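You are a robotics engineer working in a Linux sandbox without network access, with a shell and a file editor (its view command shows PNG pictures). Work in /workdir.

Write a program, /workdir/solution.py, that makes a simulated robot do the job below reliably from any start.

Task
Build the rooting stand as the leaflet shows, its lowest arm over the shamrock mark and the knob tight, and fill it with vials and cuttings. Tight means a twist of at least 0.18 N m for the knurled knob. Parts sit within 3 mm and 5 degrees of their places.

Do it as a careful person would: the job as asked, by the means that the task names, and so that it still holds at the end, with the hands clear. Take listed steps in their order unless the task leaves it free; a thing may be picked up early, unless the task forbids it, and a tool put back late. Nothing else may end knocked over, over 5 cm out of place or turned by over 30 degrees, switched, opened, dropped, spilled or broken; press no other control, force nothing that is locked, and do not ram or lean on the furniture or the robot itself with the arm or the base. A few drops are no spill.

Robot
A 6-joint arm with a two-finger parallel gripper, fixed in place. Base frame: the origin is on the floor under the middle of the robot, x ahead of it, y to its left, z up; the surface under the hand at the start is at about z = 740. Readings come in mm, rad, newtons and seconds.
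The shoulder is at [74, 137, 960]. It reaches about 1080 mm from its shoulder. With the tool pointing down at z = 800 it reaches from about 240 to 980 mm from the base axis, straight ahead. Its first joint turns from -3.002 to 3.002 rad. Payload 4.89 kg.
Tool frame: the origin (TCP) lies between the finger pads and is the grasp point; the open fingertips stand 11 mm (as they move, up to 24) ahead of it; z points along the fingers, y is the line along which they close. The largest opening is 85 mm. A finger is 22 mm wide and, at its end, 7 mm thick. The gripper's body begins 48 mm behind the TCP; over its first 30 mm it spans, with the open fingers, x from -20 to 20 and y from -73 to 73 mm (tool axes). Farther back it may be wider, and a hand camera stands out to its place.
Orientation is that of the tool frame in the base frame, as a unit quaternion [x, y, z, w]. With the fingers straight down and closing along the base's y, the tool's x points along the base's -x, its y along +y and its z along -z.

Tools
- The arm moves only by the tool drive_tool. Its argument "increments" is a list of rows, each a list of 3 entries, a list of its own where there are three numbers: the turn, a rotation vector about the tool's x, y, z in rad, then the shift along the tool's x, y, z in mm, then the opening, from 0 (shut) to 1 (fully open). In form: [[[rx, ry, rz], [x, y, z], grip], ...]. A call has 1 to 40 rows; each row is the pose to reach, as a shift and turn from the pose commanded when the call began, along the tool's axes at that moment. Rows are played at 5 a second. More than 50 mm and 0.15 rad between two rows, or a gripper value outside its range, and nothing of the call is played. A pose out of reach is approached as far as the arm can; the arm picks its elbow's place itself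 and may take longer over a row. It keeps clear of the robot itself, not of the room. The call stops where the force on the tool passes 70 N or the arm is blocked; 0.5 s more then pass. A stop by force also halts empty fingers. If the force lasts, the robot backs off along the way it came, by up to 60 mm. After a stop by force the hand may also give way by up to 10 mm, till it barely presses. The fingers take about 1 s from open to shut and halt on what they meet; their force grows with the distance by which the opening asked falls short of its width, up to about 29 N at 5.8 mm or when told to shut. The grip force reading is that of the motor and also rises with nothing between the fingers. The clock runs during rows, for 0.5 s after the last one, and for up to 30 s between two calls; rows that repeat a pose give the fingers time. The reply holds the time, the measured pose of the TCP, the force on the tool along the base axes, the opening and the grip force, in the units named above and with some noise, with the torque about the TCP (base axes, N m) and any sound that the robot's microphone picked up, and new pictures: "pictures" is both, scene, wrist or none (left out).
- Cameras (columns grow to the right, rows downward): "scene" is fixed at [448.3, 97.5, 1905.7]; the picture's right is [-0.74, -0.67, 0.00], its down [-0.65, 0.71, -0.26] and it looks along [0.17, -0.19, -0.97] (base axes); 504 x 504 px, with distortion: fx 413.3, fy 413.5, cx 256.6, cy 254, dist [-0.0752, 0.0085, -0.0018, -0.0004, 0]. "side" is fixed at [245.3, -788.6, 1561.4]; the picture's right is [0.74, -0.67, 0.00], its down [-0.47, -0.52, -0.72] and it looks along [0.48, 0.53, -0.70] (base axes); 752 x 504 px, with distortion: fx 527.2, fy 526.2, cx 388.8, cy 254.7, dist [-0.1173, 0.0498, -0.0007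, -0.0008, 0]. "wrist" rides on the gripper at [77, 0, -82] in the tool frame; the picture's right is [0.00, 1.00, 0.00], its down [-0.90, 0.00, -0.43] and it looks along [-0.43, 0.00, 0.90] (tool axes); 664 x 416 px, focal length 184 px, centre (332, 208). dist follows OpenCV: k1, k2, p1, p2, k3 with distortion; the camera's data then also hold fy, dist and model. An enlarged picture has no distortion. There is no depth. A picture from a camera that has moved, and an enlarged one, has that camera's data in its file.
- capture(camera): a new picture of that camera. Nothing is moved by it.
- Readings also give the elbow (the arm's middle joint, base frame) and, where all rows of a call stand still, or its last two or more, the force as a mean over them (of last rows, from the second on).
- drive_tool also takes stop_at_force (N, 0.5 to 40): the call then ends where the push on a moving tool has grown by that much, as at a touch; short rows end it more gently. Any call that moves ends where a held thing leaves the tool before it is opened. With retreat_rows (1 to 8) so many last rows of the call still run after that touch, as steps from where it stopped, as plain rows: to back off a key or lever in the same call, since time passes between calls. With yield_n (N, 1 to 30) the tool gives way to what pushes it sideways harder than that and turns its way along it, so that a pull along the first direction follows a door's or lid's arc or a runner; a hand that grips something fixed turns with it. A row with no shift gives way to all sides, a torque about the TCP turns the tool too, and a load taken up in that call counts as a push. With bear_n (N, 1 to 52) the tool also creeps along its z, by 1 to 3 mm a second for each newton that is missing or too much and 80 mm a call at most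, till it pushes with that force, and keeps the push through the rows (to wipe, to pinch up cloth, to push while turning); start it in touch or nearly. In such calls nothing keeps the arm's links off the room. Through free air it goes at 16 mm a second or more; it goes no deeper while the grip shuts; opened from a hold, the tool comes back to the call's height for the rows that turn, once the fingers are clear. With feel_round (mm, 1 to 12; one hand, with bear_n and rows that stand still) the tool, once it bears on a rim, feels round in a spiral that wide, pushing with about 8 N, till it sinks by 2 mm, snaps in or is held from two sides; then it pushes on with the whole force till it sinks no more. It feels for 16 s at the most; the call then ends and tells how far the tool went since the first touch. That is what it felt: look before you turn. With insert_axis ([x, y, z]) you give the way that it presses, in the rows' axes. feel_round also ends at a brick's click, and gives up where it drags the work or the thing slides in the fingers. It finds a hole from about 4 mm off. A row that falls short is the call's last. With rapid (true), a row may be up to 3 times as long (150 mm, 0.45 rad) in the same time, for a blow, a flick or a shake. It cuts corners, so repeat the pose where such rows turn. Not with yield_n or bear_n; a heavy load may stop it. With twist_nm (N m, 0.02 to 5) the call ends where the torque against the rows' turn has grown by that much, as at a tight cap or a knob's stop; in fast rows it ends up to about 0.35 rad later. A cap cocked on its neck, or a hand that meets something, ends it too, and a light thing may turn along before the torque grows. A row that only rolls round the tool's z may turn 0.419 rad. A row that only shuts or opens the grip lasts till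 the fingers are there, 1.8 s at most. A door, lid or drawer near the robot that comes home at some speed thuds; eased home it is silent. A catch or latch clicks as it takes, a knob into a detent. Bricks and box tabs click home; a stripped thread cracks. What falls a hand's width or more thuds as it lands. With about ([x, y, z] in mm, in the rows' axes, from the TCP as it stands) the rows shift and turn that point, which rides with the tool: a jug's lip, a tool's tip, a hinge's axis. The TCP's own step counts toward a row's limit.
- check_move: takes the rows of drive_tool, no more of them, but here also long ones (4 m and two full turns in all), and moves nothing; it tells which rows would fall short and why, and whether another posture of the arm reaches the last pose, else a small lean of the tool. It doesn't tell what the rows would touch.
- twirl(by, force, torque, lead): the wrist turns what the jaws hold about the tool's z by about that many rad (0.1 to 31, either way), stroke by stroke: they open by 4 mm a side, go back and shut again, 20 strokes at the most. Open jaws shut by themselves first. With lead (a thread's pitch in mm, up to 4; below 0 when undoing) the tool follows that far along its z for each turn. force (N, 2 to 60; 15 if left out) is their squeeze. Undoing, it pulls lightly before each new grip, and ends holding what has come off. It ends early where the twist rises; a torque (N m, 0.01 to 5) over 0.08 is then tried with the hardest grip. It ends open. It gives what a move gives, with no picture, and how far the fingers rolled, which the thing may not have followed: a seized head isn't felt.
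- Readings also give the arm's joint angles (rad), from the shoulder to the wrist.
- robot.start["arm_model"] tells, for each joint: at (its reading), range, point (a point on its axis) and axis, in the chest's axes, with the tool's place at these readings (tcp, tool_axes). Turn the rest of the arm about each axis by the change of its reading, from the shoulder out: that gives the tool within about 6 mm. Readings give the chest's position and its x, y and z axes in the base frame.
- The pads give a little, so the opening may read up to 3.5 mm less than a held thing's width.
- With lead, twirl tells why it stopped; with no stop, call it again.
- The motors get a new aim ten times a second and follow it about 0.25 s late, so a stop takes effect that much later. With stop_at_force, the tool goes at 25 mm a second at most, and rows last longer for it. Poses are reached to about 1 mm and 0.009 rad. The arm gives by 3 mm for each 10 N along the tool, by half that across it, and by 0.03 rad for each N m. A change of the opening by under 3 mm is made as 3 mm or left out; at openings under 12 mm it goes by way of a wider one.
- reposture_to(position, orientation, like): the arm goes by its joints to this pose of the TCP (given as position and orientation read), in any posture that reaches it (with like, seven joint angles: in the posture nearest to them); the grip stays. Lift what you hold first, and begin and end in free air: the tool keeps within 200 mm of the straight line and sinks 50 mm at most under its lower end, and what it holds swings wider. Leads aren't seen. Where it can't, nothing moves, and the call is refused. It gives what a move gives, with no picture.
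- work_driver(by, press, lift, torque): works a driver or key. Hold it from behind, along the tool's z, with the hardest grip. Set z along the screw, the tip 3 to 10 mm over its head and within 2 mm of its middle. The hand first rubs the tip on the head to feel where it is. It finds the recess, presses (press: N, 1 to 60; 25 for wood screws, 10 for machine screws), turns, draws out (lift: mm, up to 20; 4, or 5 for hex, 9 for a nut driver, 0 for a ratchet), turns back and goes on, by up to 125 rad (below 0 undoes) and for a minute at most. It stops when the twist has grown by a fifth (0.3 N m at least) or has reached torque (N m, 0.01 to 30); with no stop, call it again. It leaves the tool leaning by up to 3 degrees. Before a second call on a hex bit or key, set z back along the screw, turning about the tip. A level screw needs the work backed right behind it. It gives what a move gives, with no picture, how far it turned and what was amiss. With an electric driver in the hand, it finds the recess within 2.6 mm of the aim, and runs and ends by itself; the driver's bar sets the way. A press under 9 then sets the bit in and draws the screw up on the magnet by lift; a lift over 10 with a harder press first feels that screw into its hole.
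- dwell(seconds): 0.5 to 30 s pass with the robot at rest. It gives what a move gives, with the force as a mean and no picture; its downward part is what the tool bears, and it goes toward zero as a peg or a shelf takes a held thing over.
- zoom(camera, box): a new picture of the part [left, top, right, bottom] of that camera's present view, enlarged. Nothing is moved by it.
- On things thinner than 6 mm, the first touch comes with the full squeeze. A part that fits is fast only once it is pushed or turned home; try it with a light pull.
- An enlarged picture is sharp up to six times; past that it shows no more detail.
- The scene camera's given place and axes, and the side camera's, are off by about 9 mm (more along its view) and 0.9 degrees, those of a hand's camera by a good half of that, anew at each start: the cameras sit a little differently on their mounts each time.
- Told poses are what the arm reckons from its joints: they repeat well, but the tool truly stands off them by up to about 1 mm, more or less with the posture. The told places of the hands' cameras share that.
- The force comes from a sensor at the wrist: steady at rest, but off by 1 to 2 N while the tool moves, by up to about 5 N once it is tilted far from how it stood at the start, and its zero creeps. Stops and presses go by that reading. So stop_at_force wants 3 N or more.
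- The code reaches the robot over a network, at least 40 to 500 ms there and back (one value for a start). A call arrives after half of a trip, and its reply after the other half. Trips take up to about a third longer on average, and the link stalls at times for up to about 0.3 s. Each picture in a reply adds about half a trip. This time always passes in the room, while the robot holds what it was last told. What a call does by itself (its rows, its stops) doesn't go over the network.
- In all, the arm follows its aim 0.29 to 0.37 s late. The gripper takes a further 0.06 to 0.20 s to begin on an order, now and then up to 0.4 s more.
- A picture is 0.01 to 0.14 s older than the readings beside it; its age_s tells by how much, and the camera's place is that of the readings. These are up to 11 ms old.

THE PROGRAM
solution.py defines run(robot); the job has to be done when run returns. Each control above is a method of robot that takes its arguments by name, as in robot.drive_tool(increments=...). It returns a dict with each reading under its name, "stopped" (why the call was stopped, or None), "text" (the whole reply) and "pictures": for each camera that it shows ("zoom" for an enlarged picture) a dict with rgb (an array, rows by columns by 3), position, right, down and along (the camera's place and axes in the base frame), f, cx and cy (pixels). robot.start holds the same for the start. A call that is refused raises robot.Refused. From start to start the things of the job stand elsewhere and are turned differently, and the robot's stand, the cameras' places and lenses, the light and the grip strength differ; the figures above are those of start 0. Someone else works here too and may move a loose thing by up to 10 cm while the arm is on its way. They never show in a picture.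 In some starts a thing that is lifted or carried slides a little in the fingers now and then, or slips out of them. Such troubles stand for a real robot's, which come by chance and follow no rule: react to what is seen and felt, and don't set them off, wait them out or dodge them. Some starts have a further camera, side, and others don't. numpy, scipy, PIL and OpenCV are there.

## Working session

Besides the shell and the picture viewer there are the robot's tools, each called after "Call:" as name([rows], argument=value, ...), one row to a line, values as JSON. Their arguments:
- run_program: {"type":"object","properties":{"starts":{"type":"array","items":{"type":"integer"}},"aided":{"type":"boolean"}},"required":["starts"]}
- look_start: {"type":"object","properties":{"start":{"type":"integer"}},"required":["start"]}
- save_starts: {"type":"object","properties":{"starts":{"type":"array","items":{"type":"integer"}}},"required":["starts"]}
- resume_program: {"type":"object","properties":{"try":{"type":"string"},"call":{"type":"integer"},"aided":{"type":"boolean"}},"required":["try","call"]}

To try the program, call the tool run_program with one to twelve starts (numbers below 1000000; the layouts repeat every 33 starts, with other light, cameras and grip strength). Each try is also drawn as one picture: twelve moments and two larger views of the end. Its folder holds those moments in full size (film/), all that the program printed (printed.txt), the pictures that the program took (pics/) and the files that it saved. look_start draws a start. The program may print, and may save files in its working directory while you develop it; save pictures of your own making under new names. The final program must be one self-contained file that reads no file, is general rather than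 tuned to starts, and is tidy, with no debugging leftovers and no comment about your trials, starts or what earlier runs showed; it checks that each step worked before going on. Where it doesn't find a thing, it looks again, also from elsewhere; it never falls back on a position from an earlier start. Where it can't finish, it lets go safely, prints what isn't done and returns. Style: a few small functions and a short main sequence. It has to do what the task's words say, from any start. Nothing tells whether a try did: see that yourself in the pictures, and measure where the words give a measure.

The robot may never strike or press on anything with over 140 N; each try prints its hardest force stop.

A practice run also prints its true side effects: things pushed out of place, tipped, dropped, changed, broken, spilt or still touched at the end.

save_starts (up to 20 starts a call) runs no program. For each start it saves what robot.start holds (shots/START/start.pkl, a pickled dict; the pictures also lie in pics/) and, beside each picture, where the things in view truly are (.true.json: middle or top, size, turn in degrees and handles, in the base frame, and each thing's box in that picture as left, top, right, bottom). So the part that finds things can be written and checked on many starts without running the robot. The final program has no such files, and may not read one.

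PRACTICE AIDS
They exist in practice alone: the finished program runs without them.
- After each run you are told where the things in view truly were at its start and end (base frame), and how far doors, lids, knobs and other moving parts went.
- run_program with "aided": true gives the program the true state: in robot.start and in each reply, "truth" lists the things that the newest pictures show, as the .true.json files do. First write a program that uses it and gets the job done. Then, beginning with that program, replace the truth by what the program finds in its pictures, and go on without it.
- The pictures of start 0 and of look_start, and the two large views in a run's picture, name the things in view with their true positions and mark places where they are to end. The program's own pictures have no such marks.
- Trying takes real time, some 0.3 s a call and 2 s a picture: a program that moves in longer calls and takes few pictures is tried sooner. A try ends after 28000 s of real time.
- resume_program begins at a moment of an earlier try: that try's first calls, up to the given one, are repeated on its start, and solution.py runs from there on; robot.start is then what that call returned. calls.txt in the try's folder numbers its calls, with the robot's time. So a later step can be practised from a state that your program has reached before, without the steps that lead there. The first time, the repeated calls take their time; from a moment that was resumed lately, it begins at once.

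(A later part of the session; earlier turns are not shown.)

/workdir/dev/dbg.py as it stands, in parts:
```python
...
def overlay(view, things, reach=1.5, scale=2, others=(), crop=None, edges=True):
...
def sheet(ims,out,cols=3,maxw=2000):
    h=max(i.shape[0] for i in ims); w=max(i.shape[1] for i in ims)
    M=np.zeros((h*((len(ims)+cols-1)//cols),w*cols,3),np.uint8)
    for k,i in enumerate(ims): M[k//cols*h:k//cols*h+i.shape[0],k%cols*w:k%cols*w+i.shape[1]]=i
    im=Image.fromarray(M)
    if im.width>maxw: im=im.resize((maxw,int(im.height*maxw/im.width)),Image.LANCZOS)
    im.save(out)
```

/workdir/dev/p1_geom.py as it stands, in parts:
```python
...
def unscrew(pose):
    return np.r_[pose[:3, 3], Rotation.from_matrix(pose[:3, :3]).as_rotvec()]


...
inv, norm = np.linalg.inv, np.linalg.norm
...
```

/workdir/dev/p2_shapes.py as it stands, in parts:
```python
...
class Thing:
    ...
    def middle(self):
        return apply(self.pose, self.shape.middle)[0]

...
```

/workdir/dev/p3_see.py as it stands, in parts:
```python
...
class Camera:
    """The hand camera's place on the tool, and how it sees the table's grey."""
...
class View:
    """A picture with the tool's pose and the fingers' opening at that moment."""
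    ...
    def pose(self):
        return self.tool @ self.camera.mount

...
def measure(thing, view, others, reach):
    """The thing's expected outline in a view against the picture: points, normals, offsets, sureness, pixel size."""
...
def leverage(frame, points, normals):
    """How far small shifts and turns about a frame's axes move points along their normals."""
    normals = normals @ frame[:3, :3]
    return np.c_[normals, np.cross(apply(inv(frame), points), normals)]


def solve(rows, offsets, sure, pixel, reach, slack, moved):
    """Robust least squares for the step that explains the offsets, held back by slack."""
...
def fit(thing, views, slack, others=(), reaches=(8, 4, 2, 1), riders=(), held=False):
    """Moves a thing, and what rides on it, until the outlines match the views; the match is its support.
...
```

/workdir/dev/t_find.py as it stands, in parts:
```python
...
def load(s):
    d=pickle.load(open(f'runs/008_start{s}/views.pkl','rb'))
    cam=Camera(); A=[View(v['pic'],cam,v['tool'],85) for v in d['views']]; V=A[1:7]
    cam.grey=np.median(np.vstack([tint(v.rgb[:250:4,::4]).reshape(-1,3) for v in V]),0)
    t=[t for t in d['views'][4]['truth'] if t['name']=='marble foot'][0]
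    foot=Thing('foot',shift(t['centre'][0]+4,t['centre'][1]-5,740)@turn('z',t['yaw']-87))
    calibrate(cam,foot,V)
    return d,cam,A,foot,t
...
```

```bash
cd /workdir && ls runs | tail -30 && cat runs/010_start3/trace.txt && cat runs/010_start3/calls.txt | tail -5 && cat dev/dbg.py dev/t_map.py dev/t_find.py
```

```text
002_start0
003_start0
004_start0
005_start0
006_start0
007_start0
008_start1
008_start12
008_start14
008_start15
008_start16
008_start19
008_start3
008_start4
009_start12
010_start0
010_start10
010_start11
010_start13
010_start17
010_start2
010_start3
010_start5
010_start6
010_start7
010_start8
010_start9
   1 play 2 {} [53.60 590.50 1093.50] miss [0.0, 0.0, 0.0] [0.0, 0.0, -0.0] F [-0.4, 0.0, 0.1] w 85.10 t 1.30 None
   3 play 15 {} [54.90 480.00 1190.10] miss [0.18, -0.14, -0.1] [0.16, -0.16, -0.05] F [0.0, 0.0, -0.4] w 85.10 t 5.30 None
   4 view 0
   6 play 18 {} [524.30 119.30 1110.00] miss [0.47, -0.89, 0.0] [0.07, 0.36, -0.22] F [-0.3, -0.8, -0.2] w 85.10 t 10.50 None
   6 view 1
   8 play 11 {} [338.40 390.50 1109.90] miss [0.47, -0.06, 0.1] [-0.15, 0.05, 0.08] F [0.0, -0.4, -0.4] w 85.10 t 14.10 None
   8 view 2
  10 play 11 {} [21.90 478.70 1110.00] miss [0.0, 0.34, 0.0] [-0.24, -0.09, 0.28] F [0.2, 0.1, -0.5] w 85.10 t 17.70 None
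  10 view 3
  11 play 11 {} [-188.10 410.80 1110.00] miss [13.36, -110.88, 0.0] [-0.15, -0.06, 13.57] F [0.0, -0.1, -0.8] w 85.10 t 20.50 None
6 14.1 s drive_tool
7 14.4 s zoom
8 17.7 s drive_tool
9 18.0 s zoom
10 20.5 s drive_tool
import pickle, time, sys, json
from PIL import Image
def overlay(view, things, reach=1.5, scale=2, others=(), crop=None, edges=True):
    im=cv2.resize(view.rgb,None,fx=scale,fy=scale,interpolation=cv2.INTER_CUBIC); allp=[]
    def dot(p,c,r=1): cv2.circle(im,tuple(np.round(((p+.5)*scale-.5)*8).astype(int).tolist()),int(r*8),c,-1,cv2.LINE_AA,3)
    for t in things:
        P,N,off,sure,pix=measure(t,view,[o for o in others if o is not t],reach)
        if not len(P): continue
        a=view.project(P)[0]; b=view.project(P+off[:,None]*N)[0]; allp.append(a)
        for u,v,s in zip(a,b,sure):
            if edges and s>.3: dot(v,(0,255,255),.8)
            dot(u,(255,0,0) if s>.3 else (255,0,255),.8)
        if not edges: cv2.putText(im,'%s %.2f'%(t.kind,t.support),tuple((a.mean(0)*scale).astype(int).tolist()),0,.45,(255,255,0),1,cv2.LINE_AA)
    if crop is not None and allp:
        a=np.vstack(allp)*scale; lo=np.maximum(a.min(0)-crop,0).astype(int); hi=(a.max(0)+crop).astype(int); im=im[lo[1]:hi[1],lo[0]:hi[0]]
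    return im
def sheet(ims,out,cols=3,maxw=2000):
    h=max(i.shape[0] for i in ims); w=max(i.shape[1] for i in ims)
    M=np.zeros((h*((len(ims)+cols-1)//cols),w*cols,3),np.uint8)
    for k,i in enumerate(ims): M[k//cols*h:k//cols*h+i.shape[0],k%cols*w:k%cols*w+i.shape[1]]=i
    im=Image.fromarray(M)
    if im.width>maxw: im=im.resize((maxw,int(im.height*maxw/im.width)),Image.LANCZOS)
    im.save(out)
__name__='x'
exec(open('dev/t_find.py').read()); exec(open('dev/dims.py').read())
ims=[];cases=[];arms=[];cols=[]
for s in map(int,sys.argv[1:]):
    d,cam,A,foot,t=load(s); t0=time.time(); V=A[1:]
    L=find_leaflet(A,740); known=[foot,L]; patch=Patch(V,foot.middle,750,740)
    known+=detect(['tall rack','low rack'],patch,known)
    F=detect(['arm','collar','washer','sleeve','spacer','knob','vial'],patch,known); known+=F
    C=detect(['spider','purple'],patch,known); known+=C
    print(s,'%.0fs'%(time.time()-t0),' '.join('%s:%.2f'%(k.kind,k.support) for k in known if k.support<.6 or k in C))
    cases+=[(c,V,[k for k in known if k is not c],slack_of('spider')) for c in C if c.support>.7 and c.kind=='spider']
    arms+=[(c,V,[k for k in known if k is not c]) for c in F if c.support>.6 and c.kind=='arm']
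    if s in (3,12,16):
        for g in guess_cuttings('spider',patch):
            p0=g.pose.copy(); fit(g,V,slack_of('spider'),[k for k in known if k.kind!='spider'],reaches=(10,5,2,1)); print('   guess',p0[:3,3].round(),p0[:3,2].round(1),'->',g.pose[:3,3].round(),g.pose[:3,2].round(2),'%.2f'%g.support)
        ims+=[overlay(v,[k for k in known if k.support>.5],scale=1,edges=False) for v in A[7:11]]
sheet(ims,'pics/a.png',3)
fit_dims('spider',lambda R0,R1,h,r0,r1,z,rs,zs:Shape([Solid("oak", lathe((R0, 0), (R1,h))), Solid("oak", lathe((r0,z), (r1, 0))),Solid("stem", lathe((rs,zs), (rs,z))),Solid('leaf', lathe((3, 14), (20, 40), (22, 58), (10, 68)), crisp=False)],spacing=10),(13,13,14,7.5,9,-9,2.3,-33),(1,1,2,2,2,3,1,4),cases)
def arm(w,e,L,h,a,r,x):
    o=lambda z:np.vstack([circle(w,z,L,-90,90),oblong(e,w,z)[1:3]])
    return Shape([Solid("oak",[o(0),o(h)])],[[oblong(a,a,0.5),oblong(a,a,h-.5)],[circle(r,0.5,x),circle(r,h-.5,x)]],spacing=20)
fit_dims('arm',arm,(18,18,75,12,6.5,13,75),(1,2,2,1,1,1,2),arms)
for f in ('p1_geom','p2_shapes','p3_see','p4_find','dbg'): exec(open(f'dev/{f}.py').read())
def load(s):
    d=pickle.load(open(f'runs/008_start{s}/views.pkl','rb'))
    cam=Camera(); A=[View(v['pic'],cam,v['tool'],85) for v in d['views']]; V=A[1:7]
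    cam.grey=np.median(np.vstack([tint(v.rgb[:250:4,::4]).reshape(-1,3) for v in V]),0)
    t=[t for t in d['views'][4]['truth'] if t['name']=='marble foot'][0]
    foot=Thing('foot',shift(t['centre'][0]+4,t['centre'][1]-5,740)@turn('z',t['yaw']-87))
    calibrate(cam,foot,V)
    return d,cam,A,foot,t
if __name__=='__main__':
  for s in map(int,sys.argv[1:]):
    d,cam,A,foot,t=load(s)
    print(s,'sup %.2f'%foot.support,'dpos',(foot.pose[:3,3]-[*t['centre'][:2],740]).round(2),'yaw %.1f'%((bearing(foot.pose[:3,0])-t['yaw']+90+180)%360-180))
    for kind in RESTS:
        t0=time.time(); G=list(guess_resting(kind,A[1:],foot.middle,750,740)); t1=time.time()
        G=sorted((fit(g,A[1:],ON_TABLE,reaches=(10,5,2,1)) for g in G),key=lambda g:-g.support)
        print(kind,len(G),'%.1f %.1f'%(t1-t0,time.time()-t1),[(*g.middle[:2].round().astype(int).tolist(),int(round(g.pose[2,2])),round(float(g.support),2)) for g in G[:9]])
    print([(t['name'],t['centre'][:2]) for t in d['start']['truth']])
```

```bash
cd /workdir && for s in 7 9 13; do tail -2 runs/010_start$s/trace.txt; done; grep -h calibrated runs/010_start*/trace.txt; ls runs/010_start5 runs/010_start5/*/ | head -60; cat runs/010_start5/printed.txt
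```

```text
  10 view 3
  11 play 11 {} [-186.00 411.90 1110.10] miss [7.6, -84.54, -0.1] [-0.05, -0.1, 10.23] F [0.5, 0.4, 0.6] w 85.10 t 20.70 None
  11 view 3
  12 play 11 {} [-184.70 412.30 1109.50] miss [3.92, -58.15, 0.5] [-0.1, 0.05, 6.97] F [0.1, 0.1, 0.2] w 85.20 t 22.60 None
   8 view 3
  10 play 11 {} [-184.10 412.50 1109.90] miss [1.26, -23.36, 0.1] [0.05, -0.16, 2.9] F [-0.1, -0.5, -0.2] w 85.10 t 17.60 None
  48 calibrated 0.85 [728.2, -58.35, 739.6] [1.58, -4.41, 2.41, -0.0, 0.0, -0.0] facing -2.05
  45 calibrated 0.83 [672.28, -146.7, 740.2] [-1.88, 2.38, 4.81, 0.0, 0.01, -0.01] facing -13.12
  49 calibrated 0.88 [351.49, 667.25, 740.06] [1.03, 3.39, 3.99, 0.01, 0.0, 0.0] facing 59.53
  44 calibrated 0.88 [436.55, 495.44, 739.94] [-1.32, 5.28, 6.98, -0.0, -0.01, 0.01] facing 42.31
  47 calibrated 0.89 [428.14, 19.49, 739.84] [0.03, -0.3, 9.12, 0.0, -0.0, 0.0] facing -2.76
  48 calibrated 0.78 [357.41, 611.2, 740.28] [4.42, -1.3, 2.73, -0.0, -0.01, 0.02] facing 56.19
  48 calibrated 0.86 [675.14, 275.93, 739.94] [-1.79, -0.19, -1.58, -0.01, -0.0, -0.0] facing 26.52
  45 calibrated 0.85 [592.04, 187.33, 740.08] [-0.49, 6.12, -7.04, -0.01, -0.01, 0.01] facing 0.62
runs/010_start5:
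bench.pkl
calls.txt
film
film.png
pics
printed.txt
solution.py
trace.txt
views.pkl

runs/010_start5/film/:
00_0s.png
01_8s.png
02_14s.png
03_27s.png
04_33s.png
05_38s.png
06_44s.png
07_50s.png
08_55s.png
09_68s.png
10_101s.png
11_102s.png

runs/010_start5/pics/:
000_scene.json
000_scene.png
000_side.json
000_side.png
000_wrist.json
000_wrist.png
003_zoom.json
003_zoom.png
006_zoom.json
006_zoom.png
008_zoom.json
008_zoom.png
011_zoom.json
011_zoom.png
013_zoom.json
013_zoom.png
016_zoom.json
016_zoom.png
018_zoom.json
018_zoom.png
021_zoom.json
021_zoom.png
023_zoom.json
023_zoom.png
026_zoom.json
026_zoom.png
029_zoom.json
029_zoom.png
031_zoom.json
031_zoom.png
034_zoom.json
034_zoom.png
036_zoom.json
036_zoom.png
{'foot': 1, 'low rack': 1, 'vial': 3, 'knob': 1, 'collar': 1, 'washer': 1, 'spacer': 3, 'arm': 3, 'sleeve': 1, 'spider': 2, 'purple': 2, 'leaflet': 1} min support 0.46
```

View /workdir/runs/010_start3/film.png

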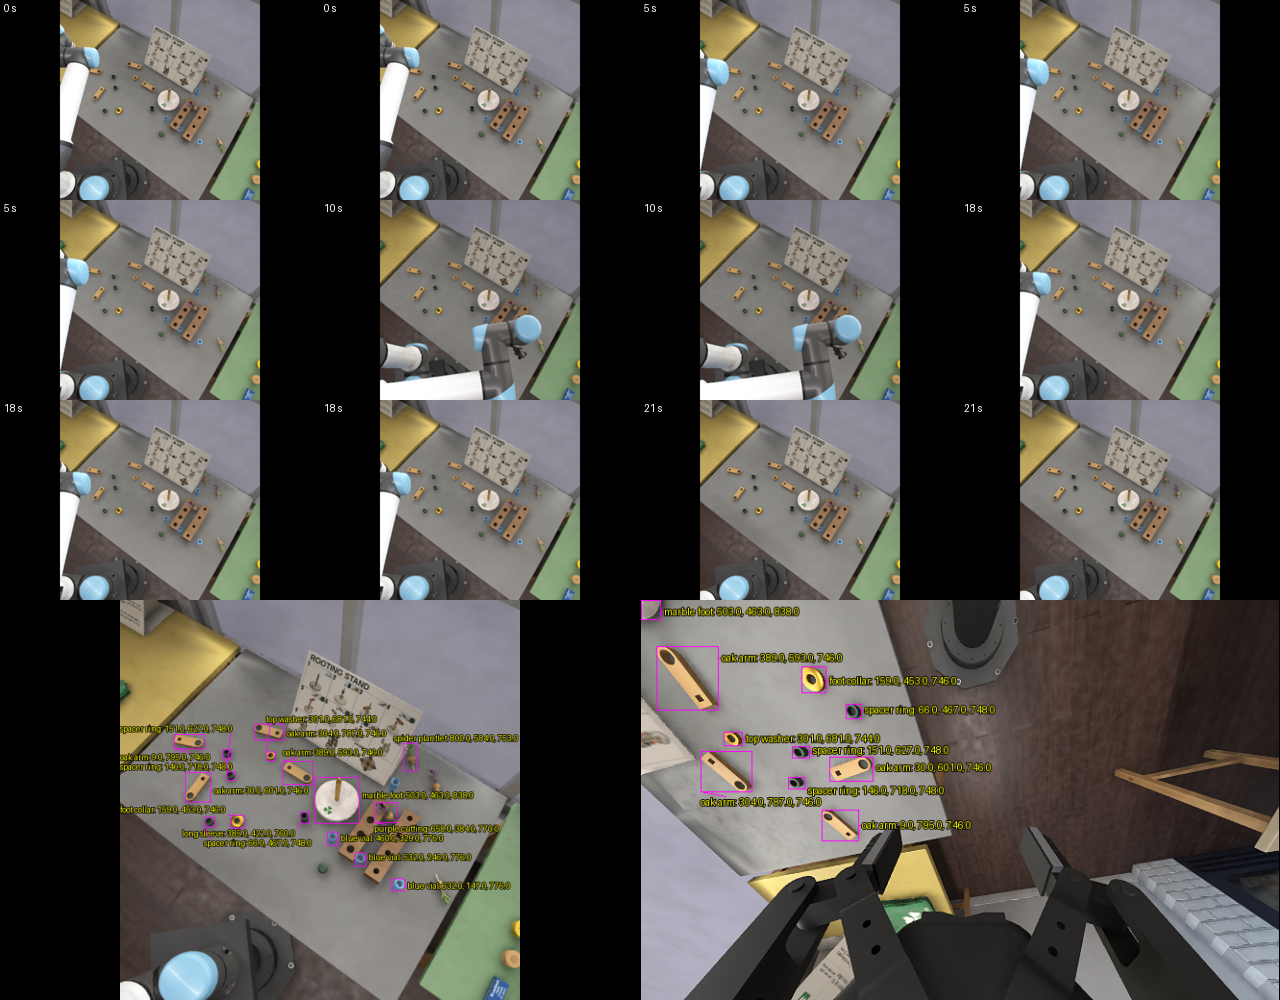

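```bash
cd /workdir && python3 -c "
import pickle,numpy as np
for s in range(20):
    d=pickle.load(open(f'shots/{s}/start.pkl','rb'))
    m=d['arm_model']
    print(s,np.round(d['position']),np.round(d['chest position']),np.round(m['point'][0]),np.round(d['joint angles'],2), list(d['pictures']))
print(m['range']); print(d.keys()); print(d['text'][:1500] if 'text' in d else '')
"; cat runs/010_start3/printed.txt | tail -20
```

```text
0 [ 555.   83. 1058.] [  0.  -0. 960.] [60.  0.  0.] [-0.1   0.    0.    1.79  1.79  1.57 -0.1 ] ['scene', 'wrist', 'side']
1 [  -4.  437. 1062.] [ -0.   0. 960.] [60.  0.  0.] [ 1.41 -0.15  0.    1.92  1.77  1.57  1.41] ['scene', 'wrist', 'side']
2 [ 544.  -66. 1034.] [ -0.   0. 960.] [60.  0.  0.] [-0.41 -0.02  0.    1.87  1.85  1.57 -0.41] ['scene', 'wrist', 'side']
3 [  54.  590. 1094.] [ -0.   0. 960.] [60.  0.  0.] [1.35 0.2  0.   1.47 1.67 1.57 1.35] ['scene', 'wrist', 'side']
4 [ 336.  551. 1093.] [  0.  -0. 960.] [60.  0.  0.] [0.89 0.26 0.   1.4  1.66 1.57 0.89] ['scene', 'wrist', 'side']
5 [ 420.  440. 1058.] [ -0.  -0. 960.] [60.  0.  0.] [0.65 0.16 0.   1.61 1.78 1.57 0.65] ['scene', 'wrist', 'side']
6 [ 402.  295. 1033.] [  0.   0. 960.] [60.  0.  0.] [ 0.41 -0.11  0.    1.96  1.85  1.57  0.41] ['scene', 'wrist', 'side']
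7 [  54.  637. 1033.] [  0.  -0. 960.] [60.  0.  0.] [1.37 0.34 0.   1.46 1.79 1.57 1.37] ['scene', 'wrist', 'side']
8 [ 559.  -76. 1030.] [ -0.   0. 960.] [60.  0.  0.] [-0.42  0.03  0.    1.84  1.86  1.57 -0.42] ['scene', 'wrist', 'side']
9 [  94.  586. 1038.] [ -0.  -0. 960.] [60.  0.  0.] [1.28 0.22 0.   1.6  1.82 1.57 1.28] ['scene', 'wrist', 'side']
10 [ 544. -260. 1063.] [ -0.  -0. 960.] [60.  0.  0.] [-0.74  0.11  0.    1.65  1.77  1.57 -0.74] ['scene', 'wrist', 'side']
11 [ 326.  371. 1088.] [  0.  -0. 960.] [60.  0.  0.] [ 0.65 -0.12  0.    1.83  1.7   1.57  0.65] ['scene', 'wrist', 'side']
12 [ 634.   37. 1061.] [  0.   0. 960.] [60.  0.  0.] [-0.17  0.18  0.    1.59  1.76  1.57 -0.17] ['scene', 'wrist', 'side']
13 [ 254.  581. 1053.] [ -0.   0. 960.] [60.  0.  0.] [1.03 0.27 0.   1.49 1.76 1.57 1.03] ['scene', 'wrist', 'side']
14 [ 482. -112. 1051.] [  0.   0. 960.] [60.  0.  0.] [-0.57 -0.16  0.    1.95  1.79  1.57 -0.57] ['scene', 'wrist', 'side']
15 [320. 374. 990.] [  0.   0. 960.] [60.  0.  0.] [ 0.66 -0.06  0.    2.03  1.97  1.57  0.66] ['scene', 'wrist', 'side']
16 [ -20.  528. 1018.] [  0.   0. 960.] [60.  0.  0.] [1.47 0.1  0.   1.78 1.89 1.57 1.47] ['scene', 'wrist', 'side']
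17 [ 520.  198. 1017.] [ -0.   0. 960.] [60.  0.  0.] [0.14 0.03 0.   1.87 1.9  1.57 0.14] ['scene', 'wrist', 'side']
18 [ -21.  546. 1036.] [ -0.   0. 960.] [60.  0.  0.] [1.47 0.13 0.   1.7  1.84 1.57 1.47] ['scene', 'wrist', 'side']
19 [ 260. -512. 1047.] [  0.  -0. 960.] [60.  0.  0.] [-1.44  0.12  0.    1.69  1.81  1.57 -1.45] ['scene', 'wrist', 'side']
[[-2.96706, 2.96706], [-1.65806, 1.95477], [0.0, 0.0], [0.03491, 2.86234], [-1.15192, 4.76475], [-2.96706, 2.96706], [-3.05433, 3.05433]]
dict_keys(['stopped', 'text', 'clock', 'position', 'orientation', 'force', 'wrist_torque', 'width', 'finger_force', 'joint angles', 'elbow', 'chest position', 'chest axes', 'pictures', 'arm_model'])
clock: 0.0
position: [259.7, -512.2, 1046.6]
orientation: [0.0, 1.0, 0.0, 0.001]
force: [0.0, 0.0, 0.0]
wrist_torque: [0.0, 0.0, 0.0]
width: 85.3
finger_force: 0.1
joint angles: [-1.445, 0.124, 0.0, 1.688, 1.812, 1.569, -1.447]
elbow: [73.2, -51.0, 1382.0]
chest position: [0.1, -0.1, 960.0]
chest axes: [[1.0, 0.0, 0.0], [0.0, 1.0, 0.0], [0.0, 0.0, 1.0]]
  File "<frozen runpy>", line 203, in _run_module_as_main
  File "<frozen runpy>", line 88, in _run_code
  File "solution.py", line 902, in run
    bench.get_bearings()
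    ~~~~~~~~~~~~~~~~~~^^
  File "solution.py", line 874, in get_bearings
    views = self.survey_views()
  File "solution.py", line 845, in survey_views
    return self.visit([self.polar(self.facing + azimuth, radius, 370) @ pointing(heading, tilt)
           ~~~~~~~~~~^^^^^^^^^^^^^^^^^^^^^^^^^^^^^^^^^^^^^^^^^^^^^^^^^^^^^^^^^^^^^^^^^^^^^^^^^^
                       for radius, heading, tilt, azimuths in rings for azimuth in azimuths])
                       ^^^^^^^^^^^^^^^^^^^^^^^^^^^^^^^^^^^^^^^^^^^^^^^^^^^^^^^^^^^^^^^^^^^^^^
  File "solution.py", line 838, in visit
    self.travel(pose)
    ~~~~~~~~~~~^^^^^^
  File "solution.py", line 828, in travel
    raise Setback("the way was blocked")
<run_path>.Setback: the way was blocked
```

```bash
cd /workdir && python3 -c "
import pickle,numpy as np,json,glob
for s in range(20):
    d=pickle.load(open(f'shots/{s}/start.pkl','rb'))
    out=[]
    for c in ('scene','side'):
        p=d['pictures'][c]; e=np.array(p['position']); a=np.array(p['along']); h=e+a*(740-e[2])/a[2]
        out.append((h[:2].round().astype(int).tolist(), int(np.degrees(np.arctan2(h[1],h[0]-60)))))
    T={}
    for f in glob.glob(f'shots/{s}/pics/*.true.json'):
        j=json.load(open(f)); j=j if isinstance(j,list) else j.get('things',j)
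        for t in j:
            c=t.get('centre') or t.get('top'); T[(t['name'],round(c[0]/10),round(c[1]/10))]=c
    P=np.array(list(T.values())); b=np.degrees(np.arctan2(P[:,1],P[:,0]-60))
    print(s,out,'mean',P.mean(0)[:2].round(),'bearings',b.min().round(),b.max().round(),len(P))
"; python3 -c "
import json,glob
f=sorted(glob.glob('/workdir/shots/0/pics/*.true.json'))[0]; print(f); print(open(f).read()[:900])"
```

```text
0 [([659, -134], -12), ([811, -164], -12)] mean [741.  40.] bearings -43.0 33.0 16
1 [([345, 543], 62), ([290, 499], 65)] mean [262. 604.] bearings 21.0 99.0 16
2 [([739, 11], 0), ([618, -34], -3)] mean [630. 100.] bearings -46.0 44.0 16
3 [([459, 471], 49), ([384, 477], 55)] mean [345. 519.] bearings 14.0 94.0 16
4 [([485, 440], 45), ([404, 466], 53)] mean [320. 582.] bearings 17.0 87.0 16
5 [([276, 579], 69), ([235, 587], 73)] mean [256. 667.] bearings 43.0 104.0 16
6 [([571, 162], 17), ([631, 211], 20)] mean [617. 317.] bearings -32.0 57.0 16
7 [([517, 448], 44), ([498, 560], 51)] mean [382. 586.] bearings 17.0 92.0 16
8 [([592, 199], 20), ([572, 190], 20)] mean [599. 279.] bearings -26.0 55.0 16
9 [([437, 588], 57), ([364, 582], 62)] mean [284. 614.] bearings 24.0 98.0 16
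10 [([570, -123], -13), ([664, -104], -9)] mean [667. -56.] bearings -56.0 35.0 16
11 [([333, 594], 65), ([253, 579], 71)] mean [248. 602.] bearings 24.0 100.0 16
12 [([612, 234], 22), ([673, 307], 26)] mean [635. 329.] bearings -25.0 61.0 16
13 [([466, 359], 41), ([474, 641], 57)] mean [374. 577.] bearings 27.0 90.0 16
14 [([600, -264], -26), ([706, -296], -24)] mean [ 705. -214.] bearings -63.0 7.0 16
15 [([598, 130], 13), ([629, 161], 15)] mean [618. 166.] bearings -35.0 44.0 16
16 [([393, 468], 54), ([359, 545], 61)] mean [334. 626.] bearings 36.0 90.0 16
17 [([350, 477], 58), ([430, 500], 53)] mean [371. 569.] bearings 13.0 88.0 16
18 [([411, 495], 54), ([442, 554], 55)] mean [431. 530.] bearings 7.0 87.0 16
19 [([507, -294], -33), ([589, -399], -37)] mean [ 664. -313.] bearings -72.0 0.0 16
/workdir/shots/0/pics/000_scene.true.json
{"time_s": 0.0, "things": [{"name": "marble foot", "centre": [727.0, -58.0, 838.0], "size": [150.0, 150.0, 196.0], "yaw": -95.0, "tilt": 0, "foot_top_z": [740.0, 936.0], "box": [188, 231, 241, 283]}, {"name": "foot collar", "centre": [753.0, 79.0, 746.0], "size": [44.0, 44.0, 12.0], "yaw": -26.0, "tilt": 0, "foot_top_z": [740.0, 752.0], "box": [168, 278, 183, 294]}, {"name": "long sleeve", "centre": [625.0, 235.0, 760.0], "size": [28.0, 28.0, 40.0], "yaw": -159.0, "tilt": 0, "foot_top_z": [740.0, 780.0], "box": [161, 353, 175, 365]}, {"name": "oak arm", "centre": [652.0, 379.0, 746.0], "size": [111.0, 36.0, 12.0], "yaw": 49.0, "tilt": 0, "foot_top_z": [740.0, 752.0], "box": [104, 382, 147, 401]}, {"name": "spacer ring", "centre": [653.0, -199.0, 748.0], "size": [28.0, 28.0, 16.0], "yaw": -139.0, "tilt": 0, "foot_top_z": [740.0, 756.0], "box": [262, 233, 271, 244]}, {"name": "oak arm", "c
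```

```bash
cd /workdir && cat > dev/rp.py <<'E'
import glob, os
def trace(*a): pass
def keep(*a): pass
for f in sorted(glob.glob('dev/p[1-9]_*.py'))+['dev/dbg.py']: exec(compile(open(f).read(),f,'exec'))
def records(run,s):
    R=[]
    with open(f'runs/{run:03d}_start{s}/views.pkl','rb') as f:
        while True:
            try: R.append(pickle.load(f))
            except EOFError: return R
def mkview(r,cam):
    p=dict(r['pic']); p['rgb']=cv2.imdecode(p['rgb'],1); return View(p,cam,r['tool'],r['width'])
def load(run,s):
    R=records(run,s); cam=Camera(); cam.mount,cam.grey=R[-1]['mount'],R[-1]['grey']
    return R,cam,[mkview(r,cam) for r in R]
def things(st,keys=('stand','loose','boards')): return [Thing(k,p) for key in keys for k,p in st[key]]
def truth(s):
    T={}
    for f in glob.glob(f'shots/{s%33}/pics/*.true.json'):
        for t in json.load(open(f))['things']: T[(t['name'],round(t['centre'][0]/10),round(t['centre'][1]/10))]=t
    return list(T.values())
E
cat > dev/t1.py <<'E'
exec(open('dev/rp.py').read())
s=int(sys.argv[1]); R,cam,V=load(10,s); T=things(R[-1]['state'])
for t in T:
    fit(t,V[1:-1],(0.01,)*6,T,reaches=(1,)); print(t.kind,t.middle.round(),t.pose[:3,2].round(1),round(t.support,2))
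print([(t['name'],t['centre']) for t in truth(s)])
sheet([overlay(v,T,scale=1,edges=False,others=T) for v in V[1:13]],'pics/a.png',3)
E
python3 dev/t1.py 5
```

```text
foot [357. 610. 838.] [ 0. -0.  1.] 0.55
low rack [538. 453. 756.] [0. 0. 1.] 0.59
vial [351. 455. 776.] [-0.  0.  1.] 0.64
knob [282. 282. 751.] [0. 0. 1.] 0.59
vial [729. 620. 776.] [-0. -0.  1.] 0.53
vial [326. 392. 776.] [-0. -0.  1.] 0.54
collar [463. 677. 746.] [-0. -0.  1.] 0.54
washer [280. 862. 745.] [-0. -0.  1.] 0.52
spacer [-51. 856. 748.] [-0.  0.  1.] 0.51
spacer [262. 453. 748.] [-0.  0.  1.] 0.49
arm [-129.  775.  746.] [-0.  0.  1.] 0.48
sleeve [118. 667. 760.] [-0.  0.  1.] 0.47
arm [128. 913. 746.] [ 0. -0.  1.] 0.47
arm [219. 979. 746.] [-0.  0.  1.] 0.47
spacer [147. 522. 748.] [ 0. -0.  1.] 0.46
spider [490. 640. 761.] [0.1 1.  0.3] 0.52
purple [401. 489. 756.] [-1.  -0.3 -0. ] 0.51
spider [503. 218. 760.] [-0.9 -0.3  0.3] 0.49
purple [602. 269. 758.] [-0.7 -0.6  0.2] 0.47
leaflet [539. 798. 869.] [0. 0. 1.] 0.4
[('marble foot', [357.0, 612.0, 838.0]), ('foot collar', [461.0, 680.0, 746.0]), ('long sleeve', [117.0, 665.0, 760.0]), ('oak arm', [-131.0, 773.0, 746.0]), ('spacer ring', [263.0, 452.0, 748.0]), ('oak arm', [23.0, 764.0, 746.0]), ('spacer ring', [-54.0, 857.0, 748.0]), ('oak arm', [126.0, 911.0, 746.0]), ('spacer ring', [150.0, 520.0, 748.0]), ('oak arm', [211.0, 978.0, 746.0]), ('top washer', [276.0, 863.0, 744.0]), ('blue vial', [726.0, 623.0, 776.0]), ('spider plantlet', [489.0, 643.0, 755.0]), ('blue vial', [329.0, 392.0, 776.0]), ('purple cutting', [405.0, 490.0, 757.0]), ('blue vial', [353.0, 456.0, 776.0])]
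```

View /workdir/pics/a.png

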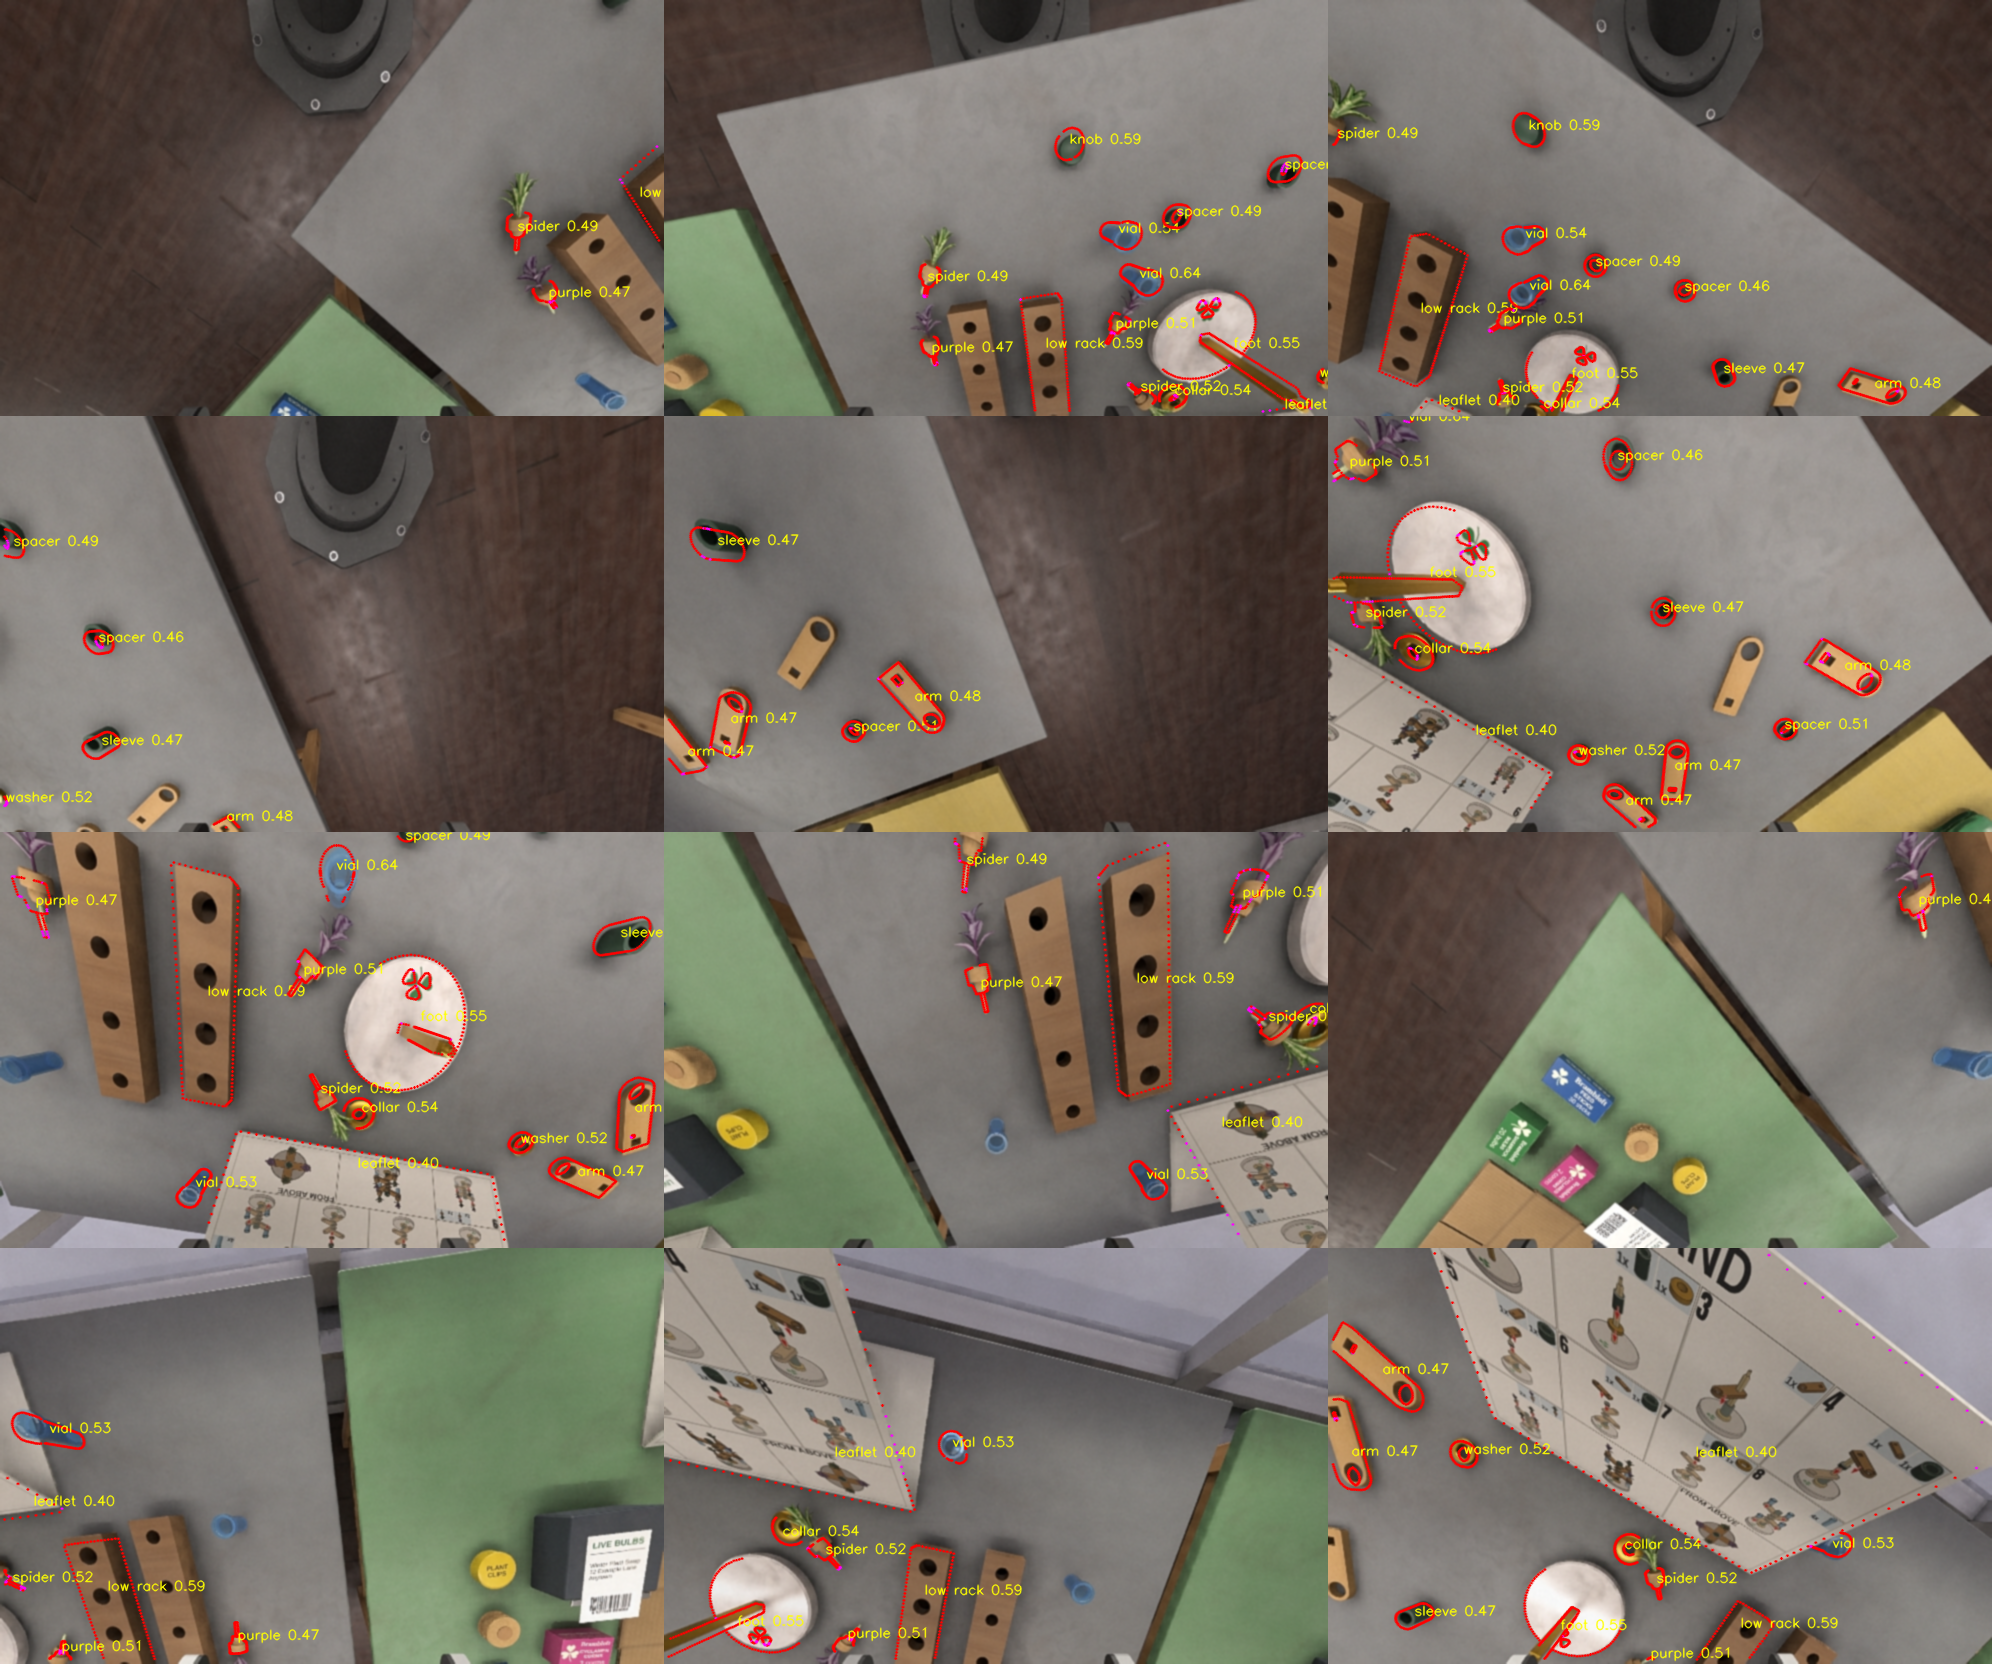

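```bash
cd /workdir && cat > dev/t2.py <<'E'
exec(open('dev/rp.py').read())
s=int(sys.argv[1]); R,cam,V=load(10,s); T=things(R[-1]['state'])
for r,v in zip(R,V):
    p=r['pic']; C=np.eye(4); C[:3,0],C[:3,1],C[:3,2],C[:3,3]=p['right'],p['down'],p['along'],p['position']
    m=unscrew(inv(r['tool'])@C); M=inv(r['tool'])@C
    # per view camera offset that best explains the map
    rows=[]
    for it,reach in enumerate((8,4,2)):
        F=[]
        for t in T:
            if t.kind=='leaflet': continue
            P,N,*e=measure(t,v,[o for o in T if o is not t],reach); F.append(np.column_stack([-leverage(v.pose,P,N),*e]))
        F=np.vstack(F); break
    st=solve(F[:,:6],*F[:,6:].T,8,np.r_[.01,.01,.01,.02,.02,.02],np.zeros(6))
    print(r['n'],M[:3,3].round(1),np.degrees(m[3:]).round(2),round(p['f'],1),round(p['cx'],1),round(p['cy'],1),p.get('age_s'),'fix',np.degrees(st[3:]).round(2))
print(p.keys())
E
python3 dev/t2.py 5; grep play runs/010_start5/trace.txt | cut -c1-120
```

```text
0 [ 77.4  -0.1 -81.7] [-20.02 -19.92  88.52] 184.1 332.0 208.0 0.034 fix [ 0.16  0.14 -0.25]
1 [ 76.9  -0.6 -81.7] [-19.86 -20.04  88.49] 305.5 332.0 345.3 0.014 fix [-0.4   0.36 -1.08]
2 [ 77.4  -0.4 -81.6] [-19.9  -19.93  88.42] 305.5 332.0 345.3 0.028 fix [ 0.4   0.12 -0.53]
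3 [ 77.5   0.1 -81.5] [-19.96 -19.91  88.43] 305.5 332.0 345.3 0.029 fix [-0.13  0.14 -0.43]
4 [ 77.6   0.5 -81.4] [-20.03 -19.89  88.4 ] 305.5 332.0 345.3 0.04 fix [-0.26  0.14 -0.86]
5 [ 77.5   0.4 -81.6] [-20.03 -19.94  88.43] 305.5 332.0 345.3 0.036 fix [-0.09  0.04 -0.62]
6 [ 77.5   0.2 -81.6] [-19.91 -20.05  88.35] 305.5 332.0 345.3 0.021 fix [-0.13 -0.11 -0.81]
7 [ 77.2  -0.4 -81.7] [-20.   -19.91  88.4 ] 305.5 332.0 345.3 0.032 fix [ 0.21 -0.18 -0.42]
8 [ 76.9  -0.6 -81.8] [-19.88 -19.91  88.4 ] 305.5 332.0 345.3 0.027 fix [ 0.05 -0.13 -0.45]
9 [ 77.4  -0.6 -81.3] [-19.98 -20.08  88.43] 305.5 332.0 345.3 0.041 fix [ 0.09  0.14 -0.68]
10 [ 76.3   0.4 -81.6] [-20.04 -20.01  88.46] 305.5 332.0 345.3 0.03 fix [ 0.09 -0.03 -0.59]
11 [ 76.3   0.4 -81.8] [-20.01 -20.06  88.53] 305.5 332.0 345.3 0.043 fix [-0.11  0.07 -0.72]
12 [ 76.2   0.1 -81.6] [-19.94 -20.08  88.41] 305.5 332.0 345.3 0.042 fix [-0.13  0.08 -0.15]
13 [ 76.3  -0.5 -81.6] [-20.02 -20.03  88.5 ] 305.5 332.0 345.3 0.019 fix [ 0.06  0.08 -0.38]
14 [ 76.4  -0.4 -81.5] [-20.01 -20.01  88.46] 305.5 332.0 345.3 0.028 fix [ 0.22  0.18 -0.57]
15 [ 76.8  -0.3 -81.8] [-19.95 -20.01  88.49] 556.9 329.9 209.4 0.014 fix [ 0.04  0.01 -0.12]
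16 [ 76.7  -0.6 -81.6] [-19.98 -20.    88.44] 556.8 330.6 207.5 0.045 fix [ 0.1  -0.   -0.16]
17 [ 77.2  -0.6 -81.7] [-19.95 -20.    88.45] 556.5 332.0 207.7 0.018 fix [ 0.01 -0.02 -0.1 ]
18 [ 77.6   0.  -81.6] [-20.03 -19.96  88.5 ] 556.8 333.7 208.2 0.031 fix [-0.04 -0.   -0.07]
19 [ 76.9   0.9 -81.7] [-19.98 -20.05  88.43] 556.5 333.1 209.2 0.035 fix [ 0.01 -0.15 -0.32]
20 [ 77.1   0.7 -81.7] [-20.1  -20.02  88.41] 556.5 333.8 210.4 0.043 fix [-0.03  0.03 -0.11]
21 [ 77.2   0.7 -81.7] [-20.12 -20.04  88.41] 305.5 332.0 345.3 0.014 fix [-0.05  0.05 -0.19]
dict_keys(['position', 'right', 'down', 'along', 'f', 'cx', 'cy', 'age_s', 'rgb'])
   1 play 2 {} [420.50 440.10 1057.50] miss [0.0, 0.0, 0.0] [0.0, -0.0, -0.0] F [-0.1, 0.2, 0.5] w 85.10 t 1.10 None
   2 play 10 {} [363.80 370.80 1190.00] miss [0.58, -0.06, 0.0] [0.26, -0.01, -0.15] F [0.1, 0.8, -0.1] w 85.10 t 3.80 N
   4 play 14 {} [538.90 -31.90 1109.60] miss [-0.06, -0.03, 0.4] [-0.12, -0.11, -0.25] F [-0.4, -0.1, 0.1] w 85.10 t 7.7
   6 play 11 {} [447.50 283.70 1109.70] miss [-0.33, 0.07, 0.3] [-0.18, 0.18, 0.19] F [-0.1, -0.7, 0.0] w 85.10 t 10.90 
   7 play 11 {} [174.10 465.60 1110.20] miss [0.6, 0.21, -0.2] [-0.11, -0.23, 0.16] F [-0.3, -0.3, -0.2] w 85.10 t 14.10
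   9 play 11 {} [-151.90 430.70 1110.20] miss [0.04, -0.07, -0.2] [-0.1, 0.06, -0.05] F [0.5, 0.1, -0.4] w 85.10 t 17.30
  11 play 9 {} [-211.60 666.10 1110.10] miss [0.68, -0.23, -0.16] [0.01, -0.12, -0.01] F [0.4, 0.2, -0.6] w 85.10 t 20.1
  13 play 11 {} [133.40 715.70 1110.10] miss [0.53, -0.72, -0.15] [-0.25, -0.02, 0.13] F [-0.3, -0.3, 0.2] w 85.10 t 23.
  15 play 11 {} [460.40 597.90 1109.80] miss [0.37, -0.13, 0.17] [-0.08, 0.03, -0.16] F [0.1, -0.7, -0.3] w 85.10 t 26.7
  17 play 11 {} [694.40 339.40 1109.50] miss [0.47, -0.64, 0.46] [0.08, -0.06, -0.19] F [-0.7, 0.4, 0.7] w 85.10 t 29.90
  18 play 11 {} [780.00 1.90 1109.60] miss [-0.07, -0.54, 0.41] [0.13, -0.04, 0.07] F [-0.5, 0.2, 0.3] w 85.10 t 33.10 N
  21 play 22 {} [819.90 249.70 1109.30] miss [-0.18, 0.07, 0.68] [0.09, -0.02, -0.23] F [0.1, 0.4, 0.3] w 85.10 t 38.50 
  23 play 9 {} [696.70 483.70 1109.40] miss [-0.29, -0.45, 0.56] [0.02, -0.19, -0.15] F [0.3, 0.5, 0.5] w 85.10 t 41.20 
  24 play 9 {} [504.80 664.60 1109.50] miss [-0.27, -0.17, 0.46] [0.03, -0.2, 0.13] F [0.2, -0.1, 0.1] w 85.10 t 44.00 N
  26 play 9 {} [264.00 773.10 1109.80] miss [-0.34, -0.37, 0.14] [0.19, -0.09, 0.17] F [0.0, 0.3, -0.1] w 85.10 t 46.80 
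  27 play 9 {} [0.90 797.50 1109.90] miss [-0.14, -0.6, 0.08] [0.29, -0.07, -0.12] F [0.1, -0.4, 0.0] w 85.10 t 49.60 No
  33 play 15 {} [417.30 520.30 1041.50] miss [-0.48, -0.69, 0.04] [0.12, -0.09, 0.12] F [-0.2, 1.4, -1.0] w 85.10 t 55.1
  35 play 11 {} [295.90 639.60 1058.40] miss [0.07, -0.77, 0.39] [0.0, -0.0, 0.07] F [-0.5, -0.6, 1.1] w 85.10 t 58.30 N
  37 play 9 {} [274.90 582.40 1051.40] miss [0.41, 0.04, 0.63] [0.04, -0.11, -0.08] F [-0.6, -0.6, 0.4] w 85.10 t 61.10 
  39 play 9 {} [326.80 549.60 1058.30] miss [0.66, 0.43, 0.49] [-0.13, -0.22, -0.05] F [-0.2, -0.2, 0.0] w 85.10 t 63.90
  41 play 15 {} [417.20 581.20 1058.70] miss [-0.48, 0.22, 0.09] [-0.14, -0.09, 0.07] F [-0.3, -0.2, 0.0] w 85.10 t 67.9
  43 play 11 {} [248.00 602.60 1041.20] miss [-1.15, 0.39, -0.2] [-0.15, -0.08, -0.1] F [-0.4, -0.1, 1.6] w 85.10 t 71.1
```

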